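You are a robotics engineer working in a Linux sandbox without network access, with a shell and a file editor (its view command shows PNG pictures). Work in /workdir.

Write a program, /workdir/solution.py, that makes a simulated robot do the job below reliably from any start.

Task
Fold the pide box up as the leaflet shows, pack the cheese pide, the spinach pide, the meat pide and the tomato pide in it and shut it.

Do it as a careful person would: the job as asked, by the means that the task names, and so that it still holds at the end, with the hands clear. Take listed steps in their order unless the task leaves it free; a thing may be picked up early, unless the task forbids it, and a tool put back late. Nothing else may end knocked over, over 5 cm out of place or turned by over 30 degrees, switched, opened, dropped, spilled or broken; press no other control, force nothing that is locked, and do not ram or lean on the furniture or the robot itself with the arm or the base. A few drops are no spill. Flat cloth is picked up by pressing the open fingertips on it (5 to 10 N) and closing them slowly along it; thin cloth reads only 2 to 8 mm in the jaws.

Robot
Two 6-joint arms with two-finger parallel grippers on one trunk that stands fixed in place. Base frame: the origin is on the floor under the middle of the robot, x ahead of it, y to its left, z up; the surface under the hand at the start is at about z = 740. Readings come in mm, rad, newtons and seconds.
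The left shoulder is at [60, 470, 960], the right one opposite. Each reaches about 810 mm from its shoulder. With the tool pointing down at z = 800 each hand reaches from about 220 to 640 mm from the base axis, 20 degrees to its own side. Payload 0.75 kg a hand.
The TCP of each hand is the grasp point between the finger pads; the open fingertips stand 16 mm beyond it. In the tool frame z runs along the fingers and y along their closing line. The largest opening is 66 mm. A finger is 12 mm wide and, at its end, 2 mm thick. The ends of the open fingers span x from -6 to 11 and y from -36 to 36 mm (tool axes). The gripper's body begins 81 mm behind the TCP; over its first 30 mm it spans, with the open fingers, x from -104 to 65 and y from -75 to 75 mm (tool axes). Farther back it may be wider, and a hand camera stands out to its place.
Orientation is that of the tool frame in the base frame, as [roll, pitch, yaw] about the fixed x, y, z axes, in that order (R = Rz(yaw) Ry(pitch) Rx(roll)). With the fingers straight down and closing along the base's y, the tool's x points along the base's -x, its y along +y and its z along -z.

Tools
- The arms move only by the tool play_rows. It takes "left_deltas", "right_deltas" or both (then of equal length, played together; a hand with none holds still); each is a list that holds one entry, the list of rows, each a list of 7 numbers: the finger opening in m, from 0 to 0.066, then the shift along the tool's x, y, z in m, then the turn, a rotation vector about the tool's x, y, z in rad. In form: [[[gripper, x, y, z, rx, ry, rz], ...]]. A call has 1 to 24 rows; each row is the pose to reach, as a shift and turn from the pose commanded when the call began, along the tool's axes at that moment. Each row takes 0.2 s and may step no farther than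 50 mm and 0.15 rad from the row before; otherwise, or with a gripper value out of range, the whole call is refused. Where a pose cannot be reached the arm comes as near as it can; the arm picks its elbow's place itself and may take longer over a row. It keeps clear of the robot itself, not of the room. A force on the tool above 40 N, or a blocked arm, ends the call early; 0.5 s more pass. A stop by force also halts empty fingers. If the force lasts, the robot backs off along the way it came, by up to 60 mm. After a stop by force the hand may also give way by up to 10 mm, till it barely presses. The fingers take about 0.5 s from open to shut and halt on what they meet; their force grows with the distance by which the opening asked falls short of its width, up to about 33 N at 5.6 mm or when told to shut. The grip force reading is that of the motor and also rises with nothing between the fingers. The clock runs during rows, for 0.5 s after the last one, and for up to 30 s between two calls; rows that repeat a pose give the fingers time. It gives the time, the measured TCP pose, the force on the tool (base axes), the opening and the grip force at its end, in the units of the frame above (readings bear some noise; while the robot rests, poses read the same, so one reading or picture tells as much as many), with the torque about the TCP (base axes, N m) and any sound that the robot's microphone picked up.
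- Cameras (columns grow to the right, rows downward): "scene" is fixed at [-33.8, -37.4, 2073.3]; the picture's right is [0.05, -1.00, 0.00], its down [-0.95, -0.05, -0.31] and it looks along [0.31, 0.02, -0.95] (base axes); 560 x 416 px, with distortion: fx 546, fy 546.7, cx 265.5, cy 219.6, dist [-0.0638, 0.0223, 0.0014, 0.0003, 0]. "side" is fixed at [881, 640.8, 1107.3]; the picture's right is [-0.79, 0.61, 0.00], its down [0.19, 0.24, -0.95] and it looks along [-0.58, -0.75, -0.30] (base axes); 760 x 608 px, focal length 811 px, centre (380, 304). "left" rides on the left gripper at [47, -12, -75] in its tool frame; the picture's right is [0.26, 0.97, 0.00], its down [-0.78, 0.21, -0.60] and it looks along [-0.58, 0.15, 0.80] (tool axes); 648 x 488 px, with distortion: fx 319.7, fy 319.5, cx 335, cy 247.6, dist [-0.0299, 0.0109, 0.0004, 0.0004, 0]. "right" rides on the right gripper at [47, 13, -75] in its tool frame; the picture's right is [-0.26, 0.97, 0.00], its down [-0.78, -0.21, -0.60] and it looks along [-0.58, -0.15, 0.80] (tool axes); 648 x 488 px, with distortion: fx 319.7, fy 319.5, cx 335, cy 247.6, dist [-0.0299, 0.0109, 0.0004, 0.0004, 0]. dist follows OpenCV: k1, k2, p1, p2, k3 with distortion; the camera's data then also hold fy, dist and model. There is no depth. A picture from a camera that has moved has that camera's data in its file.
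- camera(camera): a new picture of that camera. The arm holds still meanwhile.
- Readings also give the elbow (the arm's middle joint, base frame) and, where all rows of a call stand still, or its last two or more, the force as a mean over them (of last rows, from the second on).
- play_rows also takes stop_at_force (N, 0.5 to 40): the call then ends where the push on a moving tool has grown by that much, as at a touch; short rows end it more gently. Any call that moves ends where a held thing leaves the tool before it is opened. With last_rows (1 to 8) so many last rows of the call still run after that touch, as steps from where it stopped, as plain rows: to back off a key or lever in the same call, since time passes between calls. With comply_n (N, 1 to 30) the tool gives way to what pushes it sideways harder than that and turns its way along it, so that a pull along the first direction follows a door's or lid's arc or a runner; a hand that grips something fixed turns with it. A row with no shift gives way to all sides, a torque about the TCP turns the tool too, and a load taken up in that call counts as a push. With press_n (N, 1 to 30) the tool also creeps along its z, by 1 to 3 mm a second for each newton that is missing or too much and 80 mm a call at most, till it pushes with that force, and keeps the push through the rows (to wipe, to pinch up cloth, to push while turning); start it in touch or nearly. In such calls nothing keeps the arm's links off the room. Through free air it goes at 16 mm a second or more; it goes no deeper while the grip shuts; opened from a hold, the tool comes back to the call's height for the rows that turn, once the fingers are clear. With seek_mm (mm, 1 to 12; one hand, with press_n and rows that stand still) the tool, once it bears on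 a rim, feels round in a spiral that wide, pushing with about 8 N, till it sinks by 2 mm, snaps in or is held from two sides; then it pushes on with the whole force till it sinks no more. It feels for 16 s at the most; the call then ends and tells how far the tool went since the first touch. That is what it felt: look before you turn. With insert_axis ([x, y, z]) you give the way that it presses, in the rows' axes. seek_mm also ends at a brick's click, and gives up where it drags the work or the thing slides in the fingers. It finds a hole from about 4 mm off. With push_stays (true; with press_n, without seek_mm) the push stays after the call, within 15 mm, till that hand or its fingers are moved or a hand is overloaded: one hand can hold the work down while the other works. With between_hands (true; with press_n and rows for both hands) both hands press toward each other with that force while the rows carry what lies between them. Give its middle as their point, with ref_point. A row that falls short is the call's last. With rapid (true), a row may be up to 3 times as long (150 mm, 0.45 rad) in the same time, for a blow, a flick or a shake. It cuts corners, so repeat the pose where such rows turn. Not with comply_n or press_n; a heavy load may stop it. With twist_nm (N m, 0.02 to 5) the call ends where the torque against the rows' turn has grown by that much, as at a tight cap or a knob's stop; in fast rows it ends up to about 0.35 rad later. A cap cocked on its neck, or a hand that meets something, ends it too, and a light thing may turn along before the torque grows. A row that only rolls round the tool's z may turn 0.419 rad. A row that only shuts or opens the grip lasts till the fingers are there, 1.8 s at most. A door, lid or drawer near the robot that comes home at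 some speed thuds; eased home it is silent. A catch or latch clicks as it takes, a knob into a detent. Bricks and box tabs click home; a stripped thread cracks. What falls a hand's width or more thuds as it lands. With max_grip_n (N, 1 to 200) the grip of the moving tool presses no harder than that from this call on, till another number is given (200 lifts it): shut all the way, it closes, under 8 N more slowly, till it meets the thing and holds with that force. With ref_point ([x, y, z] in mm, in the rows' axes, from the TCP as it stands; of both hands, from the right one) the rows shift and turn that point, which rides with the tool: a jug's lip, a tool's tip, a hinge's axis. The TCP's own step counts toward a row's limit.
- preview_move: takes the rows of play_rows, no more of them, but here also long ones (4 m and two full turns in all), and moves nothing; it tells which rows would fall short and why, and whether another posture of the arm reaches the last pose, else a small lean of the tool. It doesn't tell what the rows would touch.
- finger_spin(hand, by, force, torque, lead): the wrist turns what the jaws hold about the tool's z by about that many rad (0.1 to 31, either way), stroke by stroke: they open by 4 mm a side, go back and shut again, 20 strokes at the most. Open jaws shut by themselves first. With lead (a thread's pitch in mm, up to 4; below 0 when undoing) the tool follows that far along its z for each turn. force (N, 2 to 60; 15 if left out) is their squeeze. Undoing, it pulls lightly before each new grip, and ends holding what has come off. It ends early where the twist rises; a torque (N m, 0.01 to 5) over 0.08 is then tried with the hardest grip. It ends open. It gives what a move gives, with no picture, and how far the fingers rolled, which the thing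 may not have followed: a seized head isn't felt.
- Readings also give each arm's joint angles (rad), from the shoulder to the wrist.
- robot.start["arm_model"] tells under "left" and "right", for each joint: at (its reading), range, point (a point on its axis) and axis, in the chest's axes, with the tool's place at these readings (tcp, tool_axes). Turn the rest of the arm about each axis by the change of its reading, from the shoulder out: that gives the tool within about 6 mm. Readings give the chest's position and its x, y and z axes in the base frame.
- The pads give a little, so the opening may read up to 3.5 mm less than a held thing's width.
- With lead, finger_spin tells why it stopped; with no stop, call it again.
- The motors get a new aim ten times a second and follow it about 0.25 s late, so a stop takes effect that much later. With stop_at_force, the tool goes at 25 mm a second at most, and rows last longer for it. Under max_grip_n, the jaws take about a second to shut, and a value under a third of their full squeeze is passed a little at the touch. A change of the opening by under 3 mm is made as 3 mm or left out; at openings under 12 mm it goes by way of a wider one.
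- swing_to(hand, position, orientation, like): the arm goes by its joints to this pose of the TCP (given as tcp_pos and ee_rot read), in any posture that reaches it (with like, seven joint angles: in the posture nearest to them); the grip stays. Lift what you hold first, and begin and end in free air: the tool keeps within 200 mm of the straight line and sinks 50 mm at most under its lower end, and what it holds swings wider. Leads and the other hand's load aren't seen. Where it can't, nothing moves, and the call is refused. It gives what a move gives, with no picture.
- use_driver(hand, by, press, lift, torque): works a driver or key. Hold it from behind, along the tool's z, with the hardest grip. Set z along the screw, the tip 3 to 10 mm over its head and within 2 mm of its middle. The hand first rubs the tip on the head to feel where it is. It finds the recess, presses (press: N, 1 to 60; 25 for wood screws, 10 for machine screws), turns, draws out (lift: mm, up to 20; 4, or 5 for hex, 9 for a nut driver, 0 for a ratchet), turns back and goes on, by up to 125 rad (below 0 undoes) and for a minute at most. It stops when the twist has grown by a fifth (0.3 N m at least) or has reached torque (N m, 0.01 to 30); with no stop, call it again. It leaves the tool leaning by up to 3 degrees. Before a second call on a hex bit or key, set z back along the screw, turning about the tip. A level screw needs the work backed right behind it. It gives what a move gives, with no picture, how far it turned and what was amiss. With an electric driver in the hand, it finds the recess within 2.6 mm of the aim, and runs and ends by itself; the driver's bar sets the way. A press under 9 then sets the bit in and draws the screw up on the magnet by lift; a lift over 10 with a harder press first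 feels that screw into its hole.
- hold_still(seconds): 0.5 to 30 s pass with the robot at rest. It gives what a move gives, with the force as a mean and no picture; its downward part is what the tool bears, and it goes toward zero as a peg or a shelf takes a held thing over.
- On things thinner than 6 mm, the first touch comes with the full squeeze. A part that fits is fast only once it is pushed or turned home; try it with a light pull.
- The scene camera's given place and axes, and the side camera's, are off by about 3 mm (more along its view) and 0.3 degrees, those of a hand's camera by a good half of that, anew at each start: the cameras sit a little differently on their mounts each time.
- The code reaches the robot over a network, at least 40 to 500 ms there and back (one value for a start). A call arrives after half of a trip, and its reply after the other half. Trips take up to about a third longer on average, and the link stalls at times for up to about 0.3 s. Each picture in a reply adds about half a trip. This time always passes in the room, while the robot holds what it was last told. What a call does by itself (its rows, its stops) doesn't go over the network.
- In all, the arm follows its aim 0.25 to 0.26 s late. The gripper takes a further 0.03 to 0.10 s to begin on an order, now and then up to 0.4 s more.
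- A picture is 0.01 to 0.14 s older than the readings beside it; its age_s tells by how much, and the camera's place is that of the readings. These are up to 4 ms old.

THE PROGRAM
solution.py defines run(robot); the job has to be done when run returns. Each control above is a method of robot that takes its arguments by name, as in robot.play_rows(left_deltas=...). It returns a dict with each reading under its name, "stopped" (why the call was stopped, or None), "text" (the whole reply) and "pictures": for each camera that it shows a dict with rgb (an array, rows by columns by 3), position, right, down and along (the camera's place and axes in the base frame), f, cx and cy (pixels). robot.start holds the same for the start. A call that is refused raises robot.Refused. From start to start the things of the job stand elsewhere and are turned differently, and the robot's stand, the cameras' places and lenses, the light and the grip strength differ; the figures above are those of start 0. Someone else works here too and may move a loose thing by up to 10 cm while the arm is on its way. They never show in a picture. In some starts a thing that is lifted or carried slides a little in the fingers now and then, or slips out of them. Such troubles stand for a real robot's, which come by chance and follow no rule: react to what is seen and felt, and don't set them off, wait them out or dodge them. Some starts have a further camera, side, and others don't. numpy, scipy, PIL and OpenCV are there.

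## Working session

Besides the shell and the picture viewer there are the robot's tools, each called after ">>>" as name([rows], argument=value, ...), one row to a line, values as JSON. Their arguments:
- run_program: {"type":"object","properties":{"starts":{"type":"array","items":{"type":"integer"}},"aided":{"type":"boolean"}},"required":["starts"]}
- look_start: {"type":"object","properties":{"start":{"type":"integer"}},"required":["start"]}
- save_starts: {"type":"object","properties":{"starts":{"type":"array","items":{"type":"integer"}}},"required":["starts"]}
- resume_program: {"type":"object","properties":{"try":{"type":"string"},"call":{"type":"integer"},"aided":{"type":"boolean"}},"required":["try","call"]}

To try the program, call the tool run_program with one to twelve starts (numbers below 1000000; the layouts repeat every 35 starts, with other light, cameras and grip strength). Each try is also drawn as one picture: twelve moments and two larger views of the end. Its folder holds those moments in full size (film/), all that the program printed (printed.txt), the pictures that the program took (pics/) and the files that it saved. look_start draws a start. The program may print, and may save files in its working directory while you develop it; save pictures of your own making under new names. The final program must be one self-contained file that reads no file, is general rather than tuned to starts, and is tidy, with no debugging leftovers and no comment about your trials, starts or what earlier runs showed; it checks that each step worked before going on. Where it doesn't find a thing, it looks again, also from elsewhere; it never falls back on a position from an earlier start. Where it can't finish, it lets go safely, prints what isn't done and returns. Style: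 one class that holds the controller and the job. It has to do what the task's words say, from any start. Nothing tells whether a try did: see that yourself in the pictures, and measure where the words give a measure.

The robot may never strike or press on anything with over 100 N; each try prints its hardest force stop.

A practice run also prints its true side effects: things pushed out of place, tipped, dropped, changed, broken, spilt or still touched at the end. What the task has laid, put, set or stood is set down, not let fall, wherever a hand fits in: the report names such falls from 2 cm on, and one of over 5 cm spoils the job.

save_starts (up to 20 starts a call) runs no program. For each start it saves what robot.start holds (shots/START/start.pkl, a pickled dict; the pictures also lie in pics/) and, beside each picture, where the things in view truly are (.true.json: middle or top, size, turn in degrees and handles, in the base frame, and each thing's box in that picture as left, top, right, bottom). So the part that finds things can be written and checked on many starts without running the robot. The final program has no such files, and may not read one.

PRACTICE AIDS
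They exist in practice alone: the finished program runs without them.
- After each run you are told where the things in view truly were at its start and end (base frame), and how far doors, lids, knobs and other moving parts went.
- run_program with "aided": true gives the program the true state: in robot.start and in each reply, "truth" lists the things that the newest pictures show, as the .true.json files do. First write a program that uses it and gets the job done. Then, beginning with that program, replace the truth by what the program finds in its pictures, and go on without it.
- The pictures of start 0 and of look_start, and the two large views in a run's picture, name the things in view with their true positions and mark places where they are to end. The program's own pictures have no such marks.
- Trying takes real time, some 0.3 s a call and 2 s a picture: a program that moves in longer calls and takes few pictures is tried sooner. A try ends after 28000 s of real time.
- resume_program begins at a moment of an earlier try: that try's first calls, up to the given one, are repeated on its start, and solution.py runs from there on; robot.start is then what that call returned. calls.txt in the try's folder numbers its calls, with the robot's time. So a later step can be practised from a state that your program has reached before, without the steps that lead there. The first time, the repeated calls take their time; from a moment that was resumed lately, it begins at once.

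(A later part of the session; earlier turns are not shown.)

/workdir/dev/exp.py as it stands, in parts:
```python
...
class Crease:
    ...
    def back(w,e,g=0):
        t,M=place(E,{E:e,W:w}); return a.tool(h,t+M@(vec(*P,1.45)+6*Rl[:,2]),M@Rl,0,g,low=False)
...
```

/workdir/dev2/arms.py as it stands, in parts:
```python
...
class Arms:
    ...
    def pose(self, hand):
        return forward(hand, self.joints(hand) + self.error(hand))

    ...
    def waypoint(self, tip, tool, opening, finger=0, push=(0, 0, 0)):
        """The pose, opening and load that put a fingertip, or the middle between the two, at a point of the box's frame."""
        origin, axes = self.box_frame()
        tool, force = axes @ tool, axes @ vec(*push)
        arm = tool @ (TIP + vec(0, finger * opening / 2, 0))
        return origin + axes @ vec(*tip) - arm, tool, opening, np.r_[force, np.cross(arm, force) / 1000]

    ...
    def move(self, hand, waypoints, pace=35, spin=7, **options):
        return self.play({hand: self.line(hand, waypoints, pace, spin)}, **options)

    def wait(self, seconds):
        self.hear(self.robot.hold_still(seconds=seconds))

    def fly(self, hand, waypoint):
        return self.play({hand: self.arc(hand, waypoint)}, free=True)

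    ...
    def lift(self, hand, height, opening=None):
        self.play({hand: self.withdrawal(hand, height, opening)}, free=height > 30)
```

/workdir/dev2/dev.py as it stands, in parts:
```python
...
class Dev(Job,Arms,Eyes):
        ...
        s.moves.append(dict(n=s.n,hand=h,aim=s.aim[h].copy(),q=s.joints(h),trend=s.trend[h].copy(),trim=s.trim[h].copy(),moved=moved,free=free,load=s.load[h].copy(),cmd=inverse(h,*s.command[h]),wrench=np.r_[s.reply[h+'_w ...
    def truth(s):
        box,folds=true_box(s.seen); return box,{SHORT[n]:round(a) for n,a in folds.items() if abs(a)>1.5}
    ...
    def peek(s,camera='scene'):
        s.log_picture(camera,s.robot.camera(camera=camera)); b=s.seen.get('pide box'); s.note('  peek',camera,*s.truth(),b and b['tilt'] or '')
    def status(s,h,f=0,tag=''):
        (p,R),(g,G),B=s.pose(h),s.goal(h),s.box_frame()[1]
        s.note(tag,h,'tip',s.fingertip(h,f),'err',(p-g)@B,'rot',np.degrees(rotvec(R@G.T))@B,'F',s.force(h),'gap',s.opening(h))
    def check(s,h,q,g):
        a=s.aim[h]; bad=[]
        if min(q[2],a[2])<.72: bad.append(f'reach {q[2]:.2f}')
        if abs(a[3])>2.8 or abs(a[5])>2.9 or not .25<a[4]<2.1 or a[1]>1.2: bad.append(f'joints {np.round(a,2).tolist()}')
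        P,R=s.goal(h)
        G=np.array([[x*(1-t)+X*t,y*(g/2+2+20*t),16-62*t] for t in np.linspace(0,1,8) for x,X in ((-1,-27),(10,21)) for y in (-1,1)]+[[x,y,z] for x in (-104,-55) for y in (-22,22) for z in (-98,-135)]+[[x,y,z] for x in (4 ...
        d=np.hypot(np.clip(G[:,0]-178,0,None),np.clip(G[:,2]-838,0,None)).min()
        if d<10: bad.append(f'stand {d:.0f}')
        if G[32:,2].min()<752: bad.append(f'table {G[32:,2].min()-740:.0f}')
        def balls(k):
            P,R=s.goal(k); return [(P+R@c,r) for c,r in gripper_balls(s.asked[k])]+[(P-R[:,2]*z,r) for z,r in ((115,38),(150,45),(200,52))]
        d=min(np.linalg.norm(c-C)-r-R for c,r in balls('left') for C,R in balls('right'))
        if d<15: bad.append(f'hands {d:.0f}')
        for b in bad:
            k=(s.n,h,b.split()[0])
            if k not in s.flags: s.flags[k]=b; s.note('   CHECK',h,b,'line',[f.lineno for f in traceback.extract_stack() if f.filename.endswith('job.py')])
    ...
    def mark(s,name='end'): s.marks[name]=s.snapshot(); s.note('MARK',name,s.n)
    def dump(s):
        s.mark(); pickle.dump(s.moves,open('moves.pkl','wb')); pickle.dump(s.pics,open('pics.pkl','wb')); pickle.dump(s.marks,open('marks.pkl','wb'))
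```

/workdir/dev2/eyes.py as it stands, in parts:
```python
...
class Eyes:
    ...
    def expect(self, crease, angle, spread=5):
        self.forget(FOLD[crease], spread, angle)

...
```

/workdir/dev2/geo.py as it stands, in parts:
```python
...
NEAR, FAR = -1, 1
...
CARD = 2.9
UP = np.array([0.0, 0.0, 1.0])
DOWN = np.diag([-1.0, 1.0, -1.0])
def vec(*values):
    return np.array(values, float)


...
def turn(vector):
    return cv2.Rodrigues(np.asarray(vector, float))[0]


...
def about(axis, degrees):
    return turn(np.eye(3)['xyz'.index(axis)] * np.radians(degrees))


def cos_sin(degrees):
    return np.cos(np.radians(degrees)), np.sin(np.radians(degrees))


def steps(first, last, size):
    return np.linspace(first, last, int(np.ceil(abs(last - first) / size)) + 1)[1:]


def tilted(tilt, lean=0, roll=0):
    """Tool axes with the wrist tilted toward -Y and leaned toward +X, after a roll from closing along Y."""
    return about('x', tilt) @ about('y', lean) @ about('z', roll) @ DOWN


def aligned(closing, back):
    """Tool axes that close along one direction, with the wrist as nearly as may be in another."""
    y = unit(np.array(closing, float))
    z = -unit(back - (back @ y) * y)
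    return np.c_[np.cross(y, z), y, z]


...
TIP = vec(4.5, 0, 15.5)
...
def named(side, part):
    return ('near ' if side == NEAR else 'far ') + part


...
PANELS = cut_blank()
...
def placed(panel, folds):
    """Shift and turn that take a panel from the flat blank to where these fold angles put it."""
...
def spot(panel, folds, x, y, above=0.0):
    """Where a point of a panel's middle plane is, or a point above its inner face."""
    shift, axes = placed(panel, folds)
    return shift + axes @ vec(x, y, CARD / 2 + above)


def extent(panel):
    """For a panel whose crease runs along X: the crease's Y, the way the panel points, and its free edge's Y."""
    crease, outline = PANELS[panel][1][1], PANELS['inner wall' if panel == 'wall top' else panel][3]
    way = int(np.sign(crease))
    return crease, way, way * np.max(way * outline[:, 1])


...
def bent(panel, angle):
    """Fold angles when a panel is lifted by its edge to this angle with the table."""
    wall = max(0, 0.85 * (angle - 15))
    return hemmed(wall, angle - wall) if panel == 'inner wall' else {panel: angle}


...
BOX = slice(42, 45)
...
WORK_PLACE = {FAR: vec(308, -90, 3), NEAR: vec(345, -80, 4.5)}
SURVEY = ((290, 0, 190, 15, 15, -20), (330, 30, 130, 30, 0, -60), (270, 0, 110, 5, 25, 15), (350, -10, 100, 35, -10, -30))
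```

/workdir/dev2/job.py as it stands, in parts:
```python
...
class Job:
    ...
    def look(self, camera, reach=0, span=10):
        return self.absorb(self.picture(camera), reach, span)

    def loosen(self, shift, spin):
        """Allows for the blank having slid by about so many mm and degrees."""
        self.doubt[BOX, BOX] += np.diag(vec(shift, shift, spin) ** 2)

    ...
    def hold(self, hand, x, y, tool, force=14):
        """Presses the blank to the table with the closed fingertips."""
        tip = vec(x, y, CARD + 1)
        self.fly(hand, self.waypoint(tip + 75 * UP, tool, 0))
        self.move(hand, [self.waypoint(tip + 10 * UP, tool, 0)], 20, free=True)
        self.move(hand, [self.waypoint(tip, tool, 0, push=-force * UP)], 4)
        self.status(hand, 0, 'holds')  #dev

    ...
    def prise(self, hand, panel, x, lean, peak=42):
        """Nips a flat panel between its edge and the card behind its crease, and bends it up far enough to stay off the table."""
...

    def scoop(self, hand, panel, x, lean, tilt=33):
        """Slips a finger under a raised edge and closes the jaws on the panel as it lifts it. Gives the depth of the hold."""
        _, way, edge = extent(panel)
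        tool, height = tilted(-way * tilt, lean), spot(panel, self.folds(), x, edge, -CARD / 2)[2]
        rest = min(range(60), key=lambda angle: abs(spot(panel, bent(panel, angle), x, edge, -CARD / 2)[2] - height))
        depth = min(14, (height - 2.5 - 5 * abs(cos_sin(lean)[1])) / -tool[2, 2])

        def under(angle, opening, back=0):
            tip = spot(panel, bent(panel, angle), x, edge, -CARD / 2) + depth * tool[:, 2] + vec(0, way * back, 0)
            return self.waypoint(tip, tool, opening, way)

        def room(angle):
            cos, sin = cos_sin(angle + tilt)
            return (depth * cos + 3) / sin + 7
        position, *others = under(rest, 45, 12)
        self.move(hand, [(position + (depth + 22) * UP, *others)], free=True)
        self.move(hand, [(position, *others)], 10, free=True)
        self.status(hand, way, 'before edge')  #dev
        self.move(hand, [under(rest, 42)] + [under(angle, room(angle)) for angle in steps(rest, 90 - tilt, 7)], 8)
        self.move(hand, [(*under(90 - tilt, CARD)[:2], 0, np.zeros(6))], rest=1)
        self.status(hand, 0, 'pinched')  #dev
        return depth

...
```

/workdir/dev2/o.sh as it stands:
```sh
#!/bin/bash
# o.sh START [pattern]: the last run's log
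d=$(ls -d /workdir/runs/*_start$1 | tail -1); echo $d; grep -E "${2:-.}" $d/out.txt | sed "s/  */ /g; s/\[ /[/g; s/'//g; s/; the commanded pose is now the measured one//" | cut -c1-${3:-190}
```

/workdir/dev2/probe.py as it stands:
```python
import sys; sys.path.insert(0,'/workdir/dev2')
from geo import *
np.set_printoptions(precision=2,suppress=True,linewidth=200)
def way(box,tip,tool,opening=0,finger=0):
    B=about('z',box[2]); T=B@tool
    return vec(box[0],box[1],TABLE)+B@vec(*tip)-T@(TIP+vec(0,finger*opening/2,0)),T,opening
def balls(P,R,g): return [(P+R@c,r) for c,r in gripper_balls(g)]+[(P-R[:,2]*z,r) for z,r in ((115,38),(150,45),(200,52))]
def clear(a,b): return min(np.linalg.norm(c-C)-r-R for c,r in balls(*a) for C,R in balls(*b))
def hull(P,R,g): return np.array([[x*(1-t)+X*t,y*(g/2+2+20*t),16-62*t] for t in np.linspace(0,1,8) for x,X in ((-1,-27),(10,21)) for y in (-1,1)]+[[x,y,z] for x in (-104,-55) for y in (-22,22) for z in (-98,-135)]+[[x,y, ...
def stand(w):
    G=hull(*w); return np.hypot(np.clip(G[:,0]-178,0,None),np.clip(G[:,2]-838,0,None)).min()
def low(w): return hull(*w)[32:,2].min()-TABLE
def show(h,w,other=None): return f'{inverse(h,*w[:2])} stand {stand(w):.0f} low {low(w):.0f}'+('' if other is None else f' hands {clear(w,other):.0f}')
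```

View /workdir/runs/050_start25/film.png

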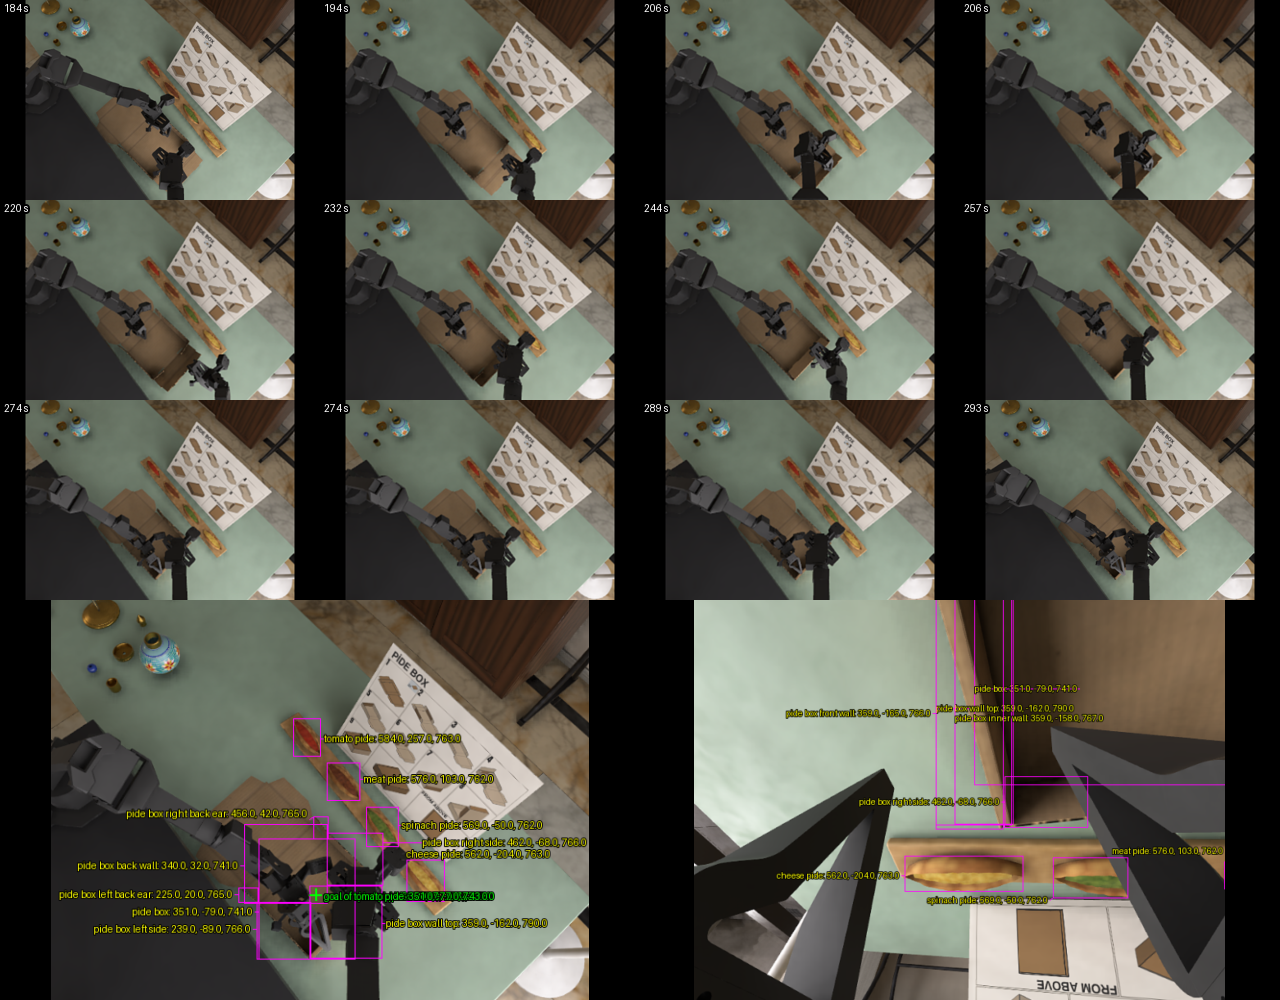

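```bash
cd /workdir/dev2; ./o.sh 25 . 220
```

```text
/workdir/runs/050_start25
[127 238s] wall up right tip [29. -88.1 39.2] err [0.8 1.1 2.3] rot [-0.1 -0.2 -0.3] F [0.1 -4.3 -1.9] gap 66.0
[128 238s] peek right [345.2 -75.4 6.5] {FW: 90, IW: 54, ns: 83, nfe: 90, nbe: -9, fs: 81, ffe: 90, fbe: -8} 
[129 242s] hem 90 right tip [28.3 -46.3 59.3] err [0.3 1. 0.7] rot [0.1 -0.1 -0.1] F [0.2 -2.4 1. ] gap 50.8
[130 242s] peek right [345.1 -75.4 6.5] {FW: 91, WT: 6, IW: 81, ns: 83, nfe: 92, nbe: -9, fs: 81, ffe: 91, fbe: -8} 
[131 244s] hem 120 right tip [29. -51.5 41.3] err [1. -0.1 2.9] rot [0.2 -0.3 0.1] F [-5.8 -6.7 10.6] gap 40.0
[132 244s] peek right [345.2 -75.3 6.5] {FW: 91, WT: 11, IW: 104, ns: 83, nfe: 92, nbe: -9, fs: 82, ffe: 91, fbe: -8} 
[133 246s] hem 140 right tip [29.6 -55.5 34.7] err [1.5 1.3 6.5] rot [0.5 -0.4 0. ] F [-7. -9. 12.9] gap 33.6
[134 246s] peek right [345.2 -75.3 6.5] {FW: 90, WT: 14, IW: 113, ns: 83, nfe: 91, nbe: -9, fs: 83, ffe: 91, fbe: -8} 
[135 248s] hem 160 right tip [29.6 -60.9 28.4] err [1.4 2.8 8.7] rot [0.7 -0.5 -0.2] F [-8.8 -8.3 14. ] gap 26.9
[136 248s] peek right [345.3 -75.1 6.5] {FW: 90, WT: 25, IW: 116, ns: 85, nfe: 90, nbe: -9, fs: 85, ffe: 90, fbe: -8} 
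[137 250s] hem 176 right tip [30. -66.4 24. ] err [1.8 4.3 9.7] rot [0.9 -0.6 -0.2] F [-7.3 -8.6 14. ] gap 21.4
[138 250s] peek right [345.2 -75.1 6.5] {FW: 90, WT: 36, IW: 121, ns: 86, nfe: 90, nbe: -9, fs: 86, ffe: 90, fbe: -8} 
[139 252s] squeezed right tip [29.9 -74.4 20.9] err [1.9 1.5 7.6] rot [0.6 -0.3 0.1] F [-7.3 -9.5 11.9] gap 13.8
[140 252s] peek right [345.4 -75.1 6.5] {FW: 90, WT: 48, IW: 123, ns: 87, nfe: 90, nbe: -9, fs: 87, ffe: 90, fbe: -8} 
[141 256s] squeezed right tip [30.8 -78.7 19.4] err [2.7 -0.3 5.8] rot [0. -0.4 0.4] F [-4.7 -8.7 10.3] gap 9.2
[142 256s] peek right [345.6 -75. 6.6] {FW: 91, WT: 58, IW: 121, ns: 88, nfe: 90, nbe: -9, fs: 88, ffe: 90, fbe: -8} 
[142 256s] MARK squeezed front 142
[144 259s] CHECK left hands 7 line [259]
[145 262s] CHECK left hands 8 line [260]
[146 264s] CHECK right hands 11 line [262]
[147 265s] pulling right tip [34.3 -83.9 19.2] err [-0.6 -1.2 -2.7] rot [-0.1 0.1 -0.3] F [5.1 4.2 6.2] gap 9.7
[147 265s] pressing left tip [-72.5 -89.4 53.3] err [2.5 1.5 0. ] rot [0.4 -1.1 -0.4] F [-0. -0.7 25.6] gap 0.0
[148 265s] peek right [351.1 -79. 5.9] {FW: 90, WT: 64, IW: 116, ns: 88, nfe: 90, nbe: -9, fs: 88, ffe: 90, fbe: -8} 
[149 269s] pulling right tip [34. -84.6 18.1] err [-0.9 -2. -3.8] rot [-0.2 0.1 -0.4] F [4.9 2.9 6.1] gap 9.9
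[149 269s] pressing left tip [-72.6 -89.4 52.5] err [2.5 1.5 -0.8] rot [0.5 -1.4 -0.6] F [-0.6 2.1 28. ] gap 0.0
[150 269s] peek right [351.1 -79.6 5.8] {FW: 90, WT: 71, IW: 109, ns: 88, nfe: 90, nbe: -9, fs: 88, ffe: 90, fbe: -8} 
[151 274s] pulling right tip [33.7 -84.7 17.7] err [-1.2 -2.2 -4.2] rot [-0.2 0.2 -0.5] F [4.7 2.7 3.9] gap 10.1
[151 274s] pressing left tip [-72.6 -89.7 51.9] err [2.4 1.2 -1.3] rot [0.5 -1.5 -0.6] F [-0.4 2.7 28. ] gap 0.0
[152 274s] peek right [351.1 -80.1 5.6] {FW: 90, WT: 77, IW: 103, ns: 89, nfe: 90, nbe: -9, fs: 89, ffe: 90, fbe: -8} 
[153 278s] !! None [heard: click, click]
[153 278s] pulling right tip [33.7 -84.9 17.5] err [-1.2 -2.4 -4.4] rot [-0.2 0.2 -0.5] F [4. 2.4 8.2] gap 10.1
[153 278s] pressing left tip [-72.8 -89.6 51.3] err [2.3 1.3 -1.9] rot [0.6 -1.5 -0.6] F [0.3 2.3 29.4] gap 0.0
[154 278s] peek right [350.9 -80.2 5.5] {FW: 90, WT: 80, IW: 100, ns: 89, nfe: 90, nbe: -9, fs: 89, ffe: 90, fbe: -8} 
[154 278s] CHECK right hands 14 line [269]
[155 280s] CHECK right hands 14 line [270]
[157 289s] seated left tip [-72.8 -90. 51. ] err [2.2 0.9 -2.2] rot [0.5 -1.4 -0.6] F [1.6 -0.5 28. ] gap 0.0
[158 289s] peek right [350.7 -80.6 5.7] {FW: 90, WT: 82, IW: 97, ns: 89, nfe: 90, nbe: -9, fs: 89, ffe: 90, fbe: -8} 
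[158 289s] CHECK left hands 12 line [273]
[160 292s] see left ok 89/0 tip [-75.9 -88.7 119.8] moved [-3. 1. -0.3] box [350.4 -80.6 4.3] err [-0.4 -2.1 -1.1] {FW: 89, WT: 89, IW: 90, ns: 89, nfe: 90, fs: 90, ffe: 90} {FW: 89, WT: 82, IW: 97, ns: 89, nfe: 90, nbe:
[161 292s] see right ok 77/0 tip [32.4 -85.1 93.2] moved [-1.7 0.8 -0.7] box [351.5 -81.4 4.3] err [0.6 -2.9 -1.2] {FW: 88, WT: 89, IW: 90, ns: 89, nfe: 90, fs: 90, ffe: 90} {FW: 89, WT: 82, IW: 97, ns: 89, nfe: 90, nbe:
[161 292s] MARK seated 161
[161 292s] MARK end 161
```

```bash
cd /workdir/dev2; cat >> job.py <<'EOF'

    def drag(self, goal):
        """Takes the tray by its front wall and slides it to a place and turn. The right hand keeps its hold."""
        def astride(height, opening, push=(0, 0, 0)):
            return self.waypoint((0, -83, height), DOWN, opening, push=push)
        self.fly('right', astride(110, 66))
        self.look('right')
        self.move('right', [astride(66, 40), astride(26, 40)], 20, free=True)
        self.move('right', [astride(26, 0)], rest=1)
        self.status('right', 0, 'has front wall')  #dev
        start, miss, waypoints = self.state[BOX].copy(), goal - self.state[BOX], []
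        for t in steps(0, 1, 12 / max(12, np.linalg.norm(miss * (1, 1, 4)))):
            self.state[BOX] = start + t * miss
            waypoints.append(astride(26, 0))
        self.move('right', waypoints + [astride(26, 0, -5 * UP)])
        self.status('right', 0, 'dragged')  #dev
        self.loosen(4, 2)

    def fold_back_ear(self, side):
        """Pinches a back ear from above and turns it into the tray."""
        hand, ear = 'left', named(side, 'back ear')

        def held(angle, opening=0, height=0):
            folds = {**self.folds(), ear: angle}
            tool = aligned(side * placed(ear, folds)[1][:, 2], UP)
            return self.waypoint(spot(ear, folds, 138 * side, 121) + height * UP, tool, opening)
        self.fly(hand, held(-9, 66, 90))
        self.look(hand, 20, 15)
        self.move(hand, [held(-9, 36, 35), held(-9, 36)], 20, free=True)
        self.move(hand, [held(-9)], rest=1)
        self.status(hand, 0, 'has ear')  #dev
        self.move(hand, [held(angle) for angle in steps(-9, 160, 8)], spin=8.3, rest=3)
        self.status(hand, 0, 'ear peak'); self.peek(hand)  #dev
        self.move(hand, [held(angle) for angle in steps(160, 88, 8)] + [held(88, 16, height) for height in (0, 0, 60)], spin=8.3)
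        self.expect(ear, 86, 8)
        self.loosen(2, 1)
        self.lift(hand, 40, 66)
        self.look(hand, span=15)
        self.mark('folded ' + ear)  #dev
EOF
cat > /tmp/p1.py <<'EOF'
from probe import *
box=(332,-15,0)
for side in (-1,1):
  ear=named(side,'back ear')
  for sg in (1,-1):
    print(side,sg)
    for a in (-9,40,90,160):
        f={named(side,'side'):89,ear:a}
        tool=aligned(sg*side*placed(ear,f)[1][:,2],UP)
        w=way(box,spot(ear,f,138*side,121),tool,36 if a<0 else 0)
        print('  ',a,show('left',w),'cam dir',(-w[1][:,0]).round(1))
EOF
PYTHONPATH=. python /tmp/p1.py
```

```text
Traceback (most recent call last):
  File "/tmp/p1.py", line 1, in <module>
    from probe import *
  File "/workdir/dev2/probe.py", line 2, in <module>
    from geo import *
  File "/workdir/dev2/geo.py", line 3, in <module>
    import cv2
ModuleNotFoundError: No module named 'cv2'
```

```bash
cd /workdir/dev2; echo $PYTHONPATH; cp /tmp/p1.py t1.py; python t1.py
```

```text
-1 1
   -9 [-1.18  0.46  1.93  0.02  0.75 -2.92] stand 0 low 112 cam dir [-0.2  1.  -0. ]
   40 [-1.1   0.51  1.84  0.01  0.78 -1.98] stand 23 low 113 cam dir [ 0.6  0.8 -0. ]
   90 [-1.1   0.6   1.66 -0.    0.88 -1.1 ] stand 29 low 114 cam dir [ 1.  0. -0.]
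   160 [-1.2   0.66  1.53  0.02  0.94  0.01] stand 15 low 113 cam dir [ 0.3 -0.9 -0. ]
-1 -1
   -9 [-1.18  0.48  1.9   0.02  0.76  0.21] stand 0 low 112 cam dir [ 0.2 -1.   0. ]
   40 [-1.12  0.51  1.83  0.01  0.79  1.14] stand 16 low 113 cam dir [-0.6 -0.8  0. ]
   90 [-1.12  0.59  1.68 -0.    0.87  2.02] stand 44 low 114 cam dir [-1. -0. -0.]
   160 [-1.2   0.64  1.58  0.02  0.92 -3.13] stand 15 low 113 cam dir [-0.3  0.9 -0. ]
1 1
   -9 [-0.74  0.85  1.17 -0.01  1.13 -2.15] stand 213 low 112 cam dir [ 0.2  1.  -0. ]
   40 [-0.8   0.78  1.31 -0.02  1.05 -3.06] stand 162 low 113 cam dir [-0.6  0.8 -0. ]
   90 [-0.87  0.82  1.22 -0.    1.1   2.28] stand 128 low 114 cam dir [-1.  0. -0.]
   160 [-0.87  1.04  0.79 -0.01  1.32  1.05] stand 194 low 113 cam dir [-0.3 -0.9 -0. ]
1 -1
   -9 [-0.75  0.87  1.14 -0.01  1.15  0.98] stand 209 low 112 cam dir [-0.2 -1.   0. ]
   40 [-0.8   0.81  1.25 -0.02  1.08  0.08] stand 187 low 113 cam dir [ 0.6 -0.8  0. ]
   90 [-0.85  0.84  1.18 -0.    1.12 -0.85] stand 169 low 114 cam dir [ 1. -0. -0.]
   160 [-0.86  1.02  0.84 -0.01  1.3  -2.08] stand 203 low 113 cam dir [ 0.3  0.9 -0. ]
```

```bash
cd /workdir/dev2; python - <<'EOF'
s=open('job.py').read()
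a=s.index("    def fold_back_ear")
s=s[:a]+'''    def fold_back_ear(self, side):
        """Takes a back ear from above and turns it into the tray."""
        hand, ear = 'left', named(side, 'back ear')

        def held(angle, opening=0, height=0):
            folds = {**self.folds(), ear: angle}
            tool = about('y', -side * np.interp(angle, (10, 55), (17, 0))) @ aligned(-placed(ear, folds)[1][:, 2], UP)
            return self.waypoint(spot(ear, folds, 138 * side, 121) - height * tool[:, 2], tool, opening)
        self.fly(hand, held(0, 66, 90))
        self.look(hand, 20, 15)
        self.move(hand, [held(0, 40, 35), held(0, 40)], 20, free=True)
        self.move(hand, [held(angle, 13) for angle in steps(-8, 56, 8)] + [held(56)], spin=8.3, rest=1)
        self.status(hand, 0, 'has ear')  #dev
        self.move(hand, [held(angle) for angle in steps(56, 160, 8)], spin=8.3, rest=3)
        self.status(hand, 0, 'ear peak'); self.peek(hand)  #dev
        self.move(hand, [held(angle) for angle in steps(160, 88, 8)] + [held(88, 16, height) for height in (0, 0, 60)], spin=8.3)
        self.expect(ear, 86, 8)
        self.loosen(2, 1)
        self.lift(hand, 40, 66)
        self.look(hand, span=15)
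        self.mark('folded ' + ear)  #dev
'''
open('job.py','w').write(s)
s=open('geo.py').read()
s=s.replace("SURVEY =","REAR_WORK_PLACE = vec(332, -15, 0)\nSURVEY =")
open('geo.py','w').write(s)
s=open('dev.py').read()
s=s.replace("for z in (-70,-105)])@R.T+P","for z in (-70,-105)]+[[5,y*(g/2+40),-45] for y in (-1,1)])@R.T+P")
open('dev.py','w').write(s)
s=open('probe.py').read()
s=s.replace("for z in (-70,-105)])@R.T+P","for z in (-70,-105)]+[[5,y*(g/2+40),-45] for y in (-1,1)])@R.T+P")
open('probe.py','w').write(s)
EOF
cat > /workdir/solution.py <<'EOF'
import sys; sys.path.insert(0,'/workdir/dev2')
from dev import *
def run(robot):
    a=Dev(robot,resume=('050_start25','seated'))
    try:
        a.drag(REAR_WORK_PLACE)
        for side in (FAR,NEAR): a.fold_back_ear(side)
    finally: a.dump()
EOF
python dry.py 25
```

```text
[161 292s]    CHECK right hands -0 line [285]
[162 293s]    CHECK right hands -6 line [287]
[163 295s]    CHECK right hands 5 line [288]
[164 296s]    CHECK right hands -3 line [294]
[165 298s]    CHECK left hands -25 line [306]
[171 318s] MARK folded far back ear 171
[172 322s]    CHECK left stand 5 line [308]
[174 328s]    CHECK left hands 10 line [311]
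[175 332s]    CHECK left hands 8 line [313]
[177 337s] MARK folded near back ear 177
time 337.3 calls 177
```

```bash
cd /workdir/dev2; python - <<'EOF'
s=open('job.py').read()
s=s.replace("""            return self.waypoint((0, -83, height), DOWN, opening, push=push)
""","""            return self.waypoint((20, -83, height), DOWN, opening, push=push)
        self.fly('left', self.waypoint((0, 200, 150), tilted(-20), 66))
""")
s=s.replace("(17, 0))) @ aligned","(20, 0))) @ aligned")
open('job.py','w').write(s)
EOF
python dry.py 25
```

```text
[161 292s]    CHECK left hands -4 line [285]
[172 322s] MARK folded far back ear 172
[173 326s]    CHECK left stand 9 line [309]
[178 341s] MARK folded near back ear 178
time 341.2 calls 178
```

>>> resume_program(try="050_start25", call=161, aided=true)

```text
start 25: the program ran to its end; ended at 346 s after 24 calls; force stops 0; side effects: pide box front is still touched; pide box inner is still touched; picture: runs/051_start25/film.png
truly, at the start (base frame, mm): pide box middle [354.0, -22.0, 741.0], turned 13.0 degrees; cheese pide middle [562.0, -204.0, 763.0], turned 90.0 degrees; pide box inside top [353.0, -21.0, 743.0], turned 13.0 degrees; spinach pide middle [569.0, -50.0, 762.0], turned 85.0 degrees; meat pide middle [576.0, 103.0, 762.0], turned 89.0 degrees; tomato pide middle [584.0, 257.0, 763.0], turned 84.0 degrees; pide box wall top middle [385.0, -157.0, 741.0], turned to -0.0 degrees (shut 90.0, open 0.0); pide box inner wall middle [392.0, -183.0, 741.0], turned to -0.0 degrees (shut 90.0, open 0.0); pide box front wall middle [379.0, -130.0, 741.0], turned to -0.0 degrees (shut 90.0, open 0.0); pide box left front ear middle [248.0, -163.0, 741.0], turned to -0.0 degrees (shut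 90.0, open 0.0); pide box right front ear middle [511.0, -101.0, 741.0], turned to -0.0 degrees (shut 90.0, open 0.0); pide box left side middle [222.0, -53.0, 741.0], turned to 0.0 degrees (shut 90.0, open 0.0); pide box back wall middle [328.0, 86.0, 741.0], turned to -0.0 degrees (shut 90.0, open 0.0); pide box right side middle [486.0, 9.0, 741.0], turned to 0.0 degrees (shut 90.0, open 0.0); pide box lid middle [304.0, 188.0, 741.0], turned to 0.0 degrees (shut 90.0, open 0.0); pide box right back ear middle [460.0, 116.0, 741.0], turned to 0.0 degrees (shut 90.0, open 0.0)
truly, at the end (base frame, mm): pide box middle [329.0, -13.0, 742.0], turned 1.0 degrees; cheese pide middle [562.0, -204.0, 763.0], turned 90.0 degrees; pide box inside top [329.0, -11.0, 743.0], turned 1.0 degrees; spinach pide middle [569.0, -50.0, 762.0], turned 85.0 degrees; meat pide middle [576.0, 103.0, 762.0], turned 89.0 degrees; tomato pide middle [584.0, 257.0, 763.0], turned 84.0 degrees; pide box wall top middle [331.0, -97.0, 790.0], turned to 80.9 degrees (shut 90.0, open 0.0); pide box inner wall middle [330.0, -93.0, 767.0], turned to 99.5 degrees (shut 90.0, open 0.0); pide box front wall middle [331.0, -100.0, 766.0], turned to 89.6 degrees (shut 90.0, open 0.0); pide box right front ear middle [413.0, -95.0, 766.0], turned to 89.6 degrees (shut 90.0, open 0.0); pide box left front ear middle [248.0, -98.0, 766.0], turned to 89.6 degrees (shut 90.0, open 0.0); pide box left back ear middle [242.0, 70.0, 766.0], turned to 85.3 degrees (shut 90.0, open 0.0); pide box right side middle [441.0, -11.0, 766.0], turned to 89.1 degrees (shut 90.0, open 0.0); pide box left side middle [217.0, -16.0, 766.0], turned to 89.1 degrees (shut 90.0, open 0.0); pide box back wall middle [326.0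, 98.0, 742.0], turned to -0.1 degrees (shut 90.0, open 0.0); pide box right back ear middle [412.0, 75.0, 766.0], turned to 84.1 degrees (shut 90.0, open 0.0)
truly, parts that move: pide box wall top turns from 90 (shut) to 0 (open) degrees: -0 at the start, -0 to 82.1 on the way, 80.9 at the end; pide box inner wall turns from 90 (shut) to 0 (open) degrees: -0 at the start, -0 to 123.6 on the way, 99.5 at the end; pide box front wall turns from 90 (shut) to 0 (open) degrees: -0 at the start, -0 to 90.7 on the way, 89.6 at the end; pide box left front ear turns from 90 (shut) to 0 (open) degrees: -0 at the start, -0 to 91.7 on the way, 89.6 at the end; pide box right front ear turns from 90 (shut) to 0 (open) degrees: -0 at the start, -0 to 91.2 on the way, 89.6 at the end; pide box left side turns from 90 (shut) to 0 (open) degrees: 0 at the start, 0 to 89.1 on the way, 89.1 at the end; pide box back wall turns from 90 (shut) to 0 (open) degrees: -0 at the start, -0.6 to 0.6 on the way, -0.1 at the end; pide box right side turns from 90 (shut) to 0 (open) degrees: 0 at the start, 0 to 89.1 on the way, 89.1 at the end
```

```bash
cd /workdir/dev2; ./o.sh 25 . 250
```

```text
/workdir/runs/051_start25
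[161 292s] CHECK left hands -4 line [285]
[164 298s] see right ok 88/0 tip [21.3 -83.8 111.6] moved [-0.2 -0.4 0.1] box [351.6 -81. 4.3] err [0.8 -2.4 -1.2] {FW: 87, WT: 88, IW: 90, ns: 89, nfe: 90, fs: 90, ffe: 90} {FW: 89, WT: 82, IW: 97, ns: 89, nfe: 90, fs: 89, ffe: 90}
[166 301s] has front wall right tip [19.5 -83.5 24.6] err [-0.4 -0.5 -1.5] rot [-0.1 0.4 -0.3] F [2.5 1.4 0.3] gap 8.5
[167 303s] dragged right tip [19.1 -86.5 24.3] err [-0.8 -3.5 -1.8] rot [-0.2 0.3 0.1] F [-1.8 -4.5 5.8] gap 8.5
[169 308s] see left ok 86/3 tip [77.7 122.9 111.7] moved [-1. 3.1 -1. ] box [330.7 -16. -0.9] err [1.5 -0.9 -2.1] {FW: 87, WT: 88, IW: 90, ns: 89, nfe: 90, fs: 90, ffe: 90} {FW: 90, WT: 81, IW: 99, ns: 89, nfe: 90, fs: 89, ffe: 90, fbe: -8}
[171 315s] has ear left tip [79.1 103.9 28.5] err [-1.1 -0.5 0.6] rot [-0. -0.2 -0.3] F [-2.4 0.9 -0.6] gap 2.1
[172 319s] ear peak left tip [93.9 45.8 27.3] err [-4.4 -2.2 -0.5] rot [0.3 0.3 -2. ] F [-10.7 8.6 2.2] gap 2.1
[173 319s] peek left [328.2 -14.1 1.8] {FW: 90, WT: 81, IW: 99, ns: 89, nfe: 90, fs: 89, ffe: 90, fbe: 154} 
[176 325s] see left ok 76/0 tip [72.7 84. 130.8] moved [0.1 0.7 0.1] box [332. -17.9 0.3] err [3.2 -3.9 -1.2] {FW: 87, WT: 88, IW: 90, ns: 89, nfe: 90, fs: 91, ffe: 90, fbe: 86} {FW: 90, WT: 81, IW: 99, ns: 89, nfe: 90, fs: 89, ffe: 90, fbe: 84}
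[176 325s] MARK folded far back ear 176
[178 329s] see left ok 66/8 tip [-80.7 121.2 111.4] moved [1.1 -0.6 -0.5] box [331.1 -17.5 0.2] err [2.2 -3.5 -1.3] {FW: 87, WT: 88, IW: 90, ns: 89, nfe: 90, fs: 91, ffe: 90, fbe: 86} {FW: 90, WT: 81, IW: 99, ns: 89, nfe: 90, nbe: -9, fs: 89, ffe: 90
[178 329s] CHECK left stand 8 line [309]
[180 335s] has ear left tip [-79.9 103.9 28.6] err [0.6 -0.4 0.3] rot [-0.3 0. 0.6] F [-0.7 1.3 0.8] gap 2.1
[181 339s] ear peak left tip [-95.8 48. 28.8] err [3.1 0.2 0.7] rot [-0.2 -0.4 1.1] F [1. 1.1 -1. ] gap 2.1
[182 339s] peek left [329. -13.2 1.1] {FW: 90, WT: 81, IW: 100, ns: 89, nfe: 90, nbe: 157, fs: 89, ffe: 90, fbe: 84} 
[185 345s] see left ok 168/0 tip [-75.2 85.2 128.6] moved [-0.4 0.2 -1.7] box [330.5 -18.5 -0.2] err [1.7 -5.3 -1.5] {FW: 87, WT: 88, IW: 90, ns: 89, nfe: 90, nbe: 88, fs: 91, ffe: 90, fbe: 85} {FW: 90, WT: 81, IW: 100, ns: 89, nfe: 90, nbe: 85, fs: 
[185 345s] MARK folded near back ear 185
[185 345s] MARK end 185
```

```bash
cd /workdir/dev2; python - <<'EOF'
s=open('geo.py').read()
s=s.replace("""    wall = max(0, 0.85 * (angle - 15))
""","""    if panel == 'flap':
        return {'back wall': max(0, angle - 18), panel: min(angle, 18)}
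    wall = max(0, 0.85 * (angle - 15))
""")
open('geo.py','w').write(s)
s=open('job.py').read()
s=s.replace("def scoop(self, hand, panel, x, lean, tilt=33):","def scoop(self, hand, panel, x, lean, tilt=35, pinch=True):")
s=s.replace("""        self.move(hand, [(*under(90 - tilt, CARD)[:2], 0, np.zeros(6))], rest=1)
""","""        if pinch:
            self.move(hand, [(*under(90 - tilt, CARD)[:2], 0, np.zeros(6))], rest=1)
""")
s+='''
    def let_go(self, hand, height=70):
        self.move(hand, [(*self.pose(hand), opening, np.zeros(6)) for opening in (0, 0, 24, 24)])
        self.lift(hand, height, 66)

    def raise_lid(self):
        """Lifts the lid by its flap till the back wall stands against the ears, and lets it sink back."""
        hand, x = 'left', 0
        self.let_go('right')
        self.look('right')
        self.hold('right', 0, 35, tilted(20))
        self.prise(hand, 'flap', x, 0)
        self.look(hand)
        self.mark('prised flap')  #dev
        depth = self.scoop(hand, 'flap', x, 0, pinch=False)

        def behind(angle, back=0):
            tool = tilted(np.interp(angle, (37, 62), (-35, -10)))
            tip = spot('flap', {'back wall': angle, 'flap': 18}, x, extent('flap')[2] - depth, -CARD / 2)
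            return self.waypoint(tip - back * tool[:, 2], tool, 50, 1)
        self.peek(hand)  #dev
        self.move(hand, [behind(angle) for angle in steps(37, 93, 5)], 20)
        self.status(hand, 1, 'lid up'); self.peek(hand)  #dev
        self.wait(10)
        self.peek(hand)  #dev
        self.move(hand, [behind(angle) for angle in steps(93, 47, 5)] + [behind(47, 60)], 20)
        self.expect('back wall', 52, 8)
        self.expect('lid', 0, 4)
        self.lift(hand, 20, 66)
        self.look(hand, span=32)
        self.look('scene')
        self.mark('raised lid')  #dev
'''
open('job.py','w').write(s)
EOF
cat > /workdir/solution.py <<'EOF'
import sys; sys.path.insert(0,'/workdir/dev2')
from dev import *
def run(robot):
    a=Dev(robot,resume=('051_start25','folded near back ear'))
    try:
        a.raise_lid()
    finally: a.dump()
EOF
python dry.py 25
```

```text
[187 349s]    CHECK right hands 0 line [331, 93]
[188 350s]    CHECK right hands 8 line [331, 94]
[199 371s] MARK prised flap 199
[203 382s]    CHECK left hands 13 line [342]
[207 391s] MARK raised lid 207
time 391.20000000000005 calls 207
```

```bash
cd /workdir/dev2; python - <<'EOF'
s=open('job.py').read()
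s=s.replace("""        self.let_go('right')
        self.look('right')
        self.hold('right', 0, 35, tilted(20))
""","""        self.fly(hand, self.waypoint((0, 300, 130), tilted(-15), 66))
        self.let_go('right')
        self.look('right')
        self.hold('right', 0, 30, tilted(22))
""")
open('job.py','w').write(s)
EOF
python dry.py 25
```

```text
[200 372s] MARK prised flap 200
[208 393s] MARK raised lid 208
time 392.70000000000005 calls 208
```

>>> resume_program(try="051_start25", call=185, aided=true)

```text
start 25: the program ran to its end; ended at 409 s after 33 calls; force stops 0; side effects: pide box is still touched; picture: runs/052_start25/film.png
truly, at the start (base frame, mm): pide box middle [354.0, -22.0, 741.0], turned 13.0 degrees; cheese pide middle [562.0, -204.0, 763.0], turned 90.0 degrees; pide box inside top [353.0, -21.0, 743.0], turned 13.0 degrees; spinach pide middle [569.0, -50.0, 762.0], turned 85.0 degrees; meat pide middle [576.0, 103.0, 762.0], turned 89.0 degrees; tomato pide middle [584.0, 257.0, 763.0], turned 84.0 degrees; pide box wall top middle [385.0, -157.0, 741.0], turned to -0.0 degrees (shut 90.0, open 0.0); pide box inner wall middle [392.0, -183.0, 741.0], turned to -0.0 degrees (shut 90.0, open 0.0); pide box front wall middle [379.0, -130.0, 741.0], turned to -0.0 degrees (shut 90.0, open 0.0); pide box left front ear middle [248.0, -163.0, 741.0], turned to -0.0 degrees (shut 90.0, open 0.0); pide box right front ear middle [511.0, -101.0, 741.0], turned to -0.0 degrees (shut 90.0, open 0.0); pide box left side middle [222.0, -53.0, 741.0], turned to 0.0 degrees (shut 90.0, open 0.0); pide box back wall middle [328.0, 86.0, 741.0], turned to -0.0 degrees (shut 90.0, open 0.0); pide box right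 side middle [486.0, 9.0, 741.0], turned to 0.0 degrees (shut 90.0, open 0.0); pide box lid middle [304.0, 188.0, 741.0], turned to 0.0 degrees (shut 90.0, open 0.0); pide box right back ear middle [460.0, 116.0, 741.0], turned to 0.0 degrees (shut 90.0, open 0.0)
truly, at the end (base frame, mm): pide box middle [330.0, -13.0, 741.0], turned 1.0 degrees; cheese pide middle [562.0, -204.0, 763.0], turned 90.0 degrees; pide box inside top [329.0, -11.0, 743.0], turned 1.0 degrees; spinach pide middle [569.0, -50.0, 762.0], turned 85.0 degrees; meat pide middle [576.0, 103.0, 762.0], turned 89.0 degrees; tomato pide middle [584.0, 257.0, 763.0], turned 84.0 degrees; pide box back wall middle [328.0, 93.0, 756.0], turned to 36.7 degrees (shut 90.0, open 0.0); pide box inner wall middle [331.0, -93.0, 767.0], turned to 99.7 degrees (shut 90.0, open 0.0); pide box right back ear middle [413.0, 75.0, 766.0], turned to 84.4 degrees (shut 90.0, open 0.0); pide box left back ear middle [243.0, 71.0, 766.0], turned to 85.3 degrees (shut 90.0, open 0.0); pide box front wall middle [331.0, -100.0, 766.0], turned to 89.5 degrees (shut 90.0, open 0.0); pide box wall top middle [331.0, -96.0, 790.0], turned to 79.3 degrees (shut 90.0, open 0.0); pide box right side middle [441.0, -11.0, 766.0], turned to 89.0 degrees (shut 90.0, open 0.0); pide box left side middle [218.0, -15.0, 766.0], turned to 89.0 degrees (shut 90.0, open 0.0); pide box right front ear middle [414.0, -95.0, 766.0], turned to 89.6 degrees (shut 90.0, open 0.0); pide box left front ear middle [248.0, -98.0, 766.0], turned to 89.6 degrees (shut 90.0, open 0.0)
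truly, parts that move: pide box wall top turns from 90 (shut) to 0 (open) degrees: -0 at the start, -0 to 81.8 on the way, 79.3 at the end; pide box inner wall turns from 90 (shut) to 0 (open) degrees: -0 at the start, -0 to 99.7 on the way, 99.7 at the end; pide box front wall turns from 90 (shut) to 0 (open) degrees: -0 at the start, -0 to 90.1 on the way, 89.5 at the end; pide box left front ear turns from 90 (shut) to 0 (open) degrees: -0 at the start, -0 to 89.7 on the way, 89.6 at the end; pide box right front ear turns from 90 (shut) to 0 (open) degrees: -0 at the start, -0 to 89.7 on the way, 89.6 at the end; pide box left side turns from 90 (shut) to 0 (open) degrees: 0 at the start, 0 to 89.1 on the way, 89 at the end; pide box back wall turns from 90 (shut) to 0 (open) degrees: -0 at the start, -0.6 to 83.8 on the way, 36.7 at the end; pide box right side turns from 90 (shut) to 0 (open) degrees: 0 at the start, 0 to 89.1 on the way, 89 at the end
```

```bash
cd /workdir/dev2; sed -i 's/    def truth(s):/    SKIP=()\n    def truth(s):/' dev.py; ./o.sh 25 . 400 | sed -E 's/(FW|WT|IW|ns|nfe|fs|ffe): (8|9)[0-9],? ?//g'
```

```text
/workdir/runs/052_start25
[189 352s] see right ok 89/0 tip [19.7 -84.3 94.8] moved [-0.5 -2.6 -0.1] box [330.6 -17.3 -0. ] err [1.7 -4. -1.3] {nbe: 89, fbe: 86} {WT: 79, IW: 100, fbe: 84}
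[192 356s] holds right tip [-0.9 27.7 1.2] err [-0.8 -2.1 -2.6] rot [-0.6 0. 0.2] F [-1.2 -2.4 16.8] gap 0.0
[194 358s] see left ok 59/0 tip [-1. 321. 73.2] moved [-0.9 -1.8 0. ] box [330.7 -15.8 -0.1] err [1.6 -2.8 -1.2] {nbe: 90, fbe: 86} {WT: 79, IW: 100, nbe: 85, fbe: 84}
[196 359s] see left ok 58/0 tip [-1. 323.6 26.7] moved [-0.3 0.4 0.3] box [330.8 -16. -0.1] err [1.7 -3.1 -1.3] {nbe: 90, fbe: 86} {WT: 79, IW: 100, nbe: 85, fbe: 84}
[197 361s] settle left [-2.3 -0.2 -0.6]
[198 362s] settle left [1. -1.4 0.3]
[200 364s] on table left tip [0. 343.7 -0.1] err [0. -1. 0.1] rot [-0.4 0.1 -0. ] F [-0.7 1. 6.7] gap 42.8
[201 366s] at edge left tip [0.8 336.1 0.2] err [0.9 -0.1 0.3] rot [-0.1 0.2 0.2] F [-2.2 8.1 3.5] gap 43.9
[202 368s] squeezed left tip [1.2 294.9 2.9] err [0.3 0.6 -0.3] rot [-0.1 -0.1 0.2] F [2.2 -0.9 21. ] gap 41.4
[203 371s] peak left tip [0.6 296.6 3.6] err [-0.2 1.1 -0.8] rot [0.1 0.1 0.3] F [-3.8 6.4 19.3] gap 36.8
[206 376s] see left ok 65/0 tip [2.9 316.4 34.4] moved [-0.4 0.5 -0.4] box [328.6 -16. -0.5] err [-0.4 -3. -1.6] {FLAP: 16, nbe: 90, fbe: 86} {WT: 79, IW: 100, FLAP: 18, nbe: 85, fbe: 84}
[206 376s] MARK prised flap 206
[208 380s] before edge left tip [2.5 341.3 4. ] err [2.4 -1.5 1.3] rot [-0.3 -0. -0.3] F [-0.7 -1.2 -0.6] gap 44.6
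[209 386s] pinched left tip [-0.4 271.3 154.8] err [-0.5 1.6 -0.5] rot [0.1 -0.1 0.2] F [-1.9 2.1 -1. ] gap 11.3
[210 386s] peek left [329.1 -12.8 1.1] {WT: 79, IW: 100, BW: 25, LID: 14, FLAP: 21, nbe: 85, fbe: 84} 
[211 391s] lid up left tip [0.8 69.4 241.4] err [0.9 3. 0.5] rot [0.1 -0.2 0.5] F [-4.5 6.4 -2.5] gap 50.6
[212 391s] peek left [329.3 -13.1 1. ] {WT: 79, IW: 100, BW: 82, LID: 12, FLAP: 22, nbe: 89, fbe: 89} 
[214 402s] peek left [329.4 -13.1 1. ] {WT: 79, IW: 100, BW: 84, LID: 10, FLAP: 22, nbe: 89, fbe: 89} 
[217 408s] see left ok 132/0 tip [-0.9 249.8 266.6] moved [-1.1 -0.2 -0.4] box [329.3 -15.7 -0.3] err [-0.2 -2.8 -1.3] {BW: 36, FLAP: 17, nbe: 90, fbe: 86} {WT: 79, IW: 100, BW: 37, nbe: 85, fbe: 84}
[218 408s] see scene ok 299/0 box [332.1 -16.7 -0.3] err [2.5 -3.8 -1.3] {BW: 36, FLAP: 16, nbe: 91, fbe: 86} {WT: 79, IW: 100, BW: 37, nbe: 85, fbe: 84}
[218 408s] MARK raised lid 218
[218 408s] MARK end 218
```

```bash
cd /workdir/dev2; cat > t1.py <<'EOF'
from probe import *
box=(330,-15,0)
def body():
    P=[]
    for z in np.arange(14.8,-46,-3):
        x0=np.interp(-z,(-14.8,25,55),(-.6,-14,-27)); x1=np.interp(-z,(-14.8,15,42),(9.5,15.5,21)); y=np.interp(-z,(-14.8,15,42,45),(2,13,26,34))
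        P+=[(x,k*(y+1.2),z) for x in ((x0*0.3+x1*0.7*0+0),x1,x0*0.5) for k in(-1,1)]
    P+=[(x,y,z) for x in (-30,-8,14) for y in np.linspace(-52,52,9) for z in (-70,-85,-105)]
    P+=[(x,y,z) for x in (-104,-80,-55) for y in (-22,22) for z in (-98,-135)]+[(x,y,z) for x in (45,65) for y in (-24,24) for z in (-76,-95)]
    return np.array(P)
B=body()
def pose(side,lid,a,X,Y,sw,sg):
    w=named(side,'wing'); f={'back wall':lid,'flap':18,w:a}; ax=placed(w,f)[1]; c,s=cos_sin(sw)
    tool=aligned(sg*ax[:,2],ax@vec(side*s,c,0))
    return spot(w,f,side*X,Y),tool,f
def hit(side,a,X,Y,sw,sg,flap):
    tip,tool,f=pose(side,0,a,X,Y,sw,sg); f['flap']=flap
    G=(B-TIP)@tool.T+tip; worst=99
    for n in ('lid','flap'):
        sh,ax=placed(n,f); L=(G-sh)@ax; o=PANELS[n][3]
        ins=np.array([cv2.pointPolygonTest(np.float32(o),(float(p[0]),float(p[1])),True)>-2 for p in L])
        if ins.any(): worst=min(worst,L[ins,2].min()-CARD)
    return worst
for sg in (1,-1):
  for X,Y in ((138,264),(134,262),(130,258)):
    for sw in (0,20,35,50):
        print(sg,X,Y,sw,[max(a for a in range(100,175) if hit(1,a,X,Y,sw,sg,fl)>0 ) for fl in (18,5)],end=' | ')
    print()
for side in (-1,1):
  for sg in (1,-1):
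    for lid in (50,70):
      print(side,sg,lid)
      for a,sw in ((0,0),(60,10),(110,30),(150,35)):
        tip,tool,f=pose(side,lid,a,136,263,sw,sg); print('    ',a,show('left',way(box,tip,tool)))
EOF
python t1.py
```

```text
Traceback (most recent call last):
  File "/workdir/dev2/t1.py", line 27, in <module>
    print(sg,X,Y,sw,[max(a for a in range(100,175) if hit(1,a,X,Y,sw,sg,fl)>0 ) for fl in (18,5)],end=' | ')
                     ~~~^^^^^^^^^^^^^^^^^^^^^^^^^^^^^^^^^^^^^^^^^^^^^^^^^^^^^^^
ValueError: max() iterable argument is empty
```

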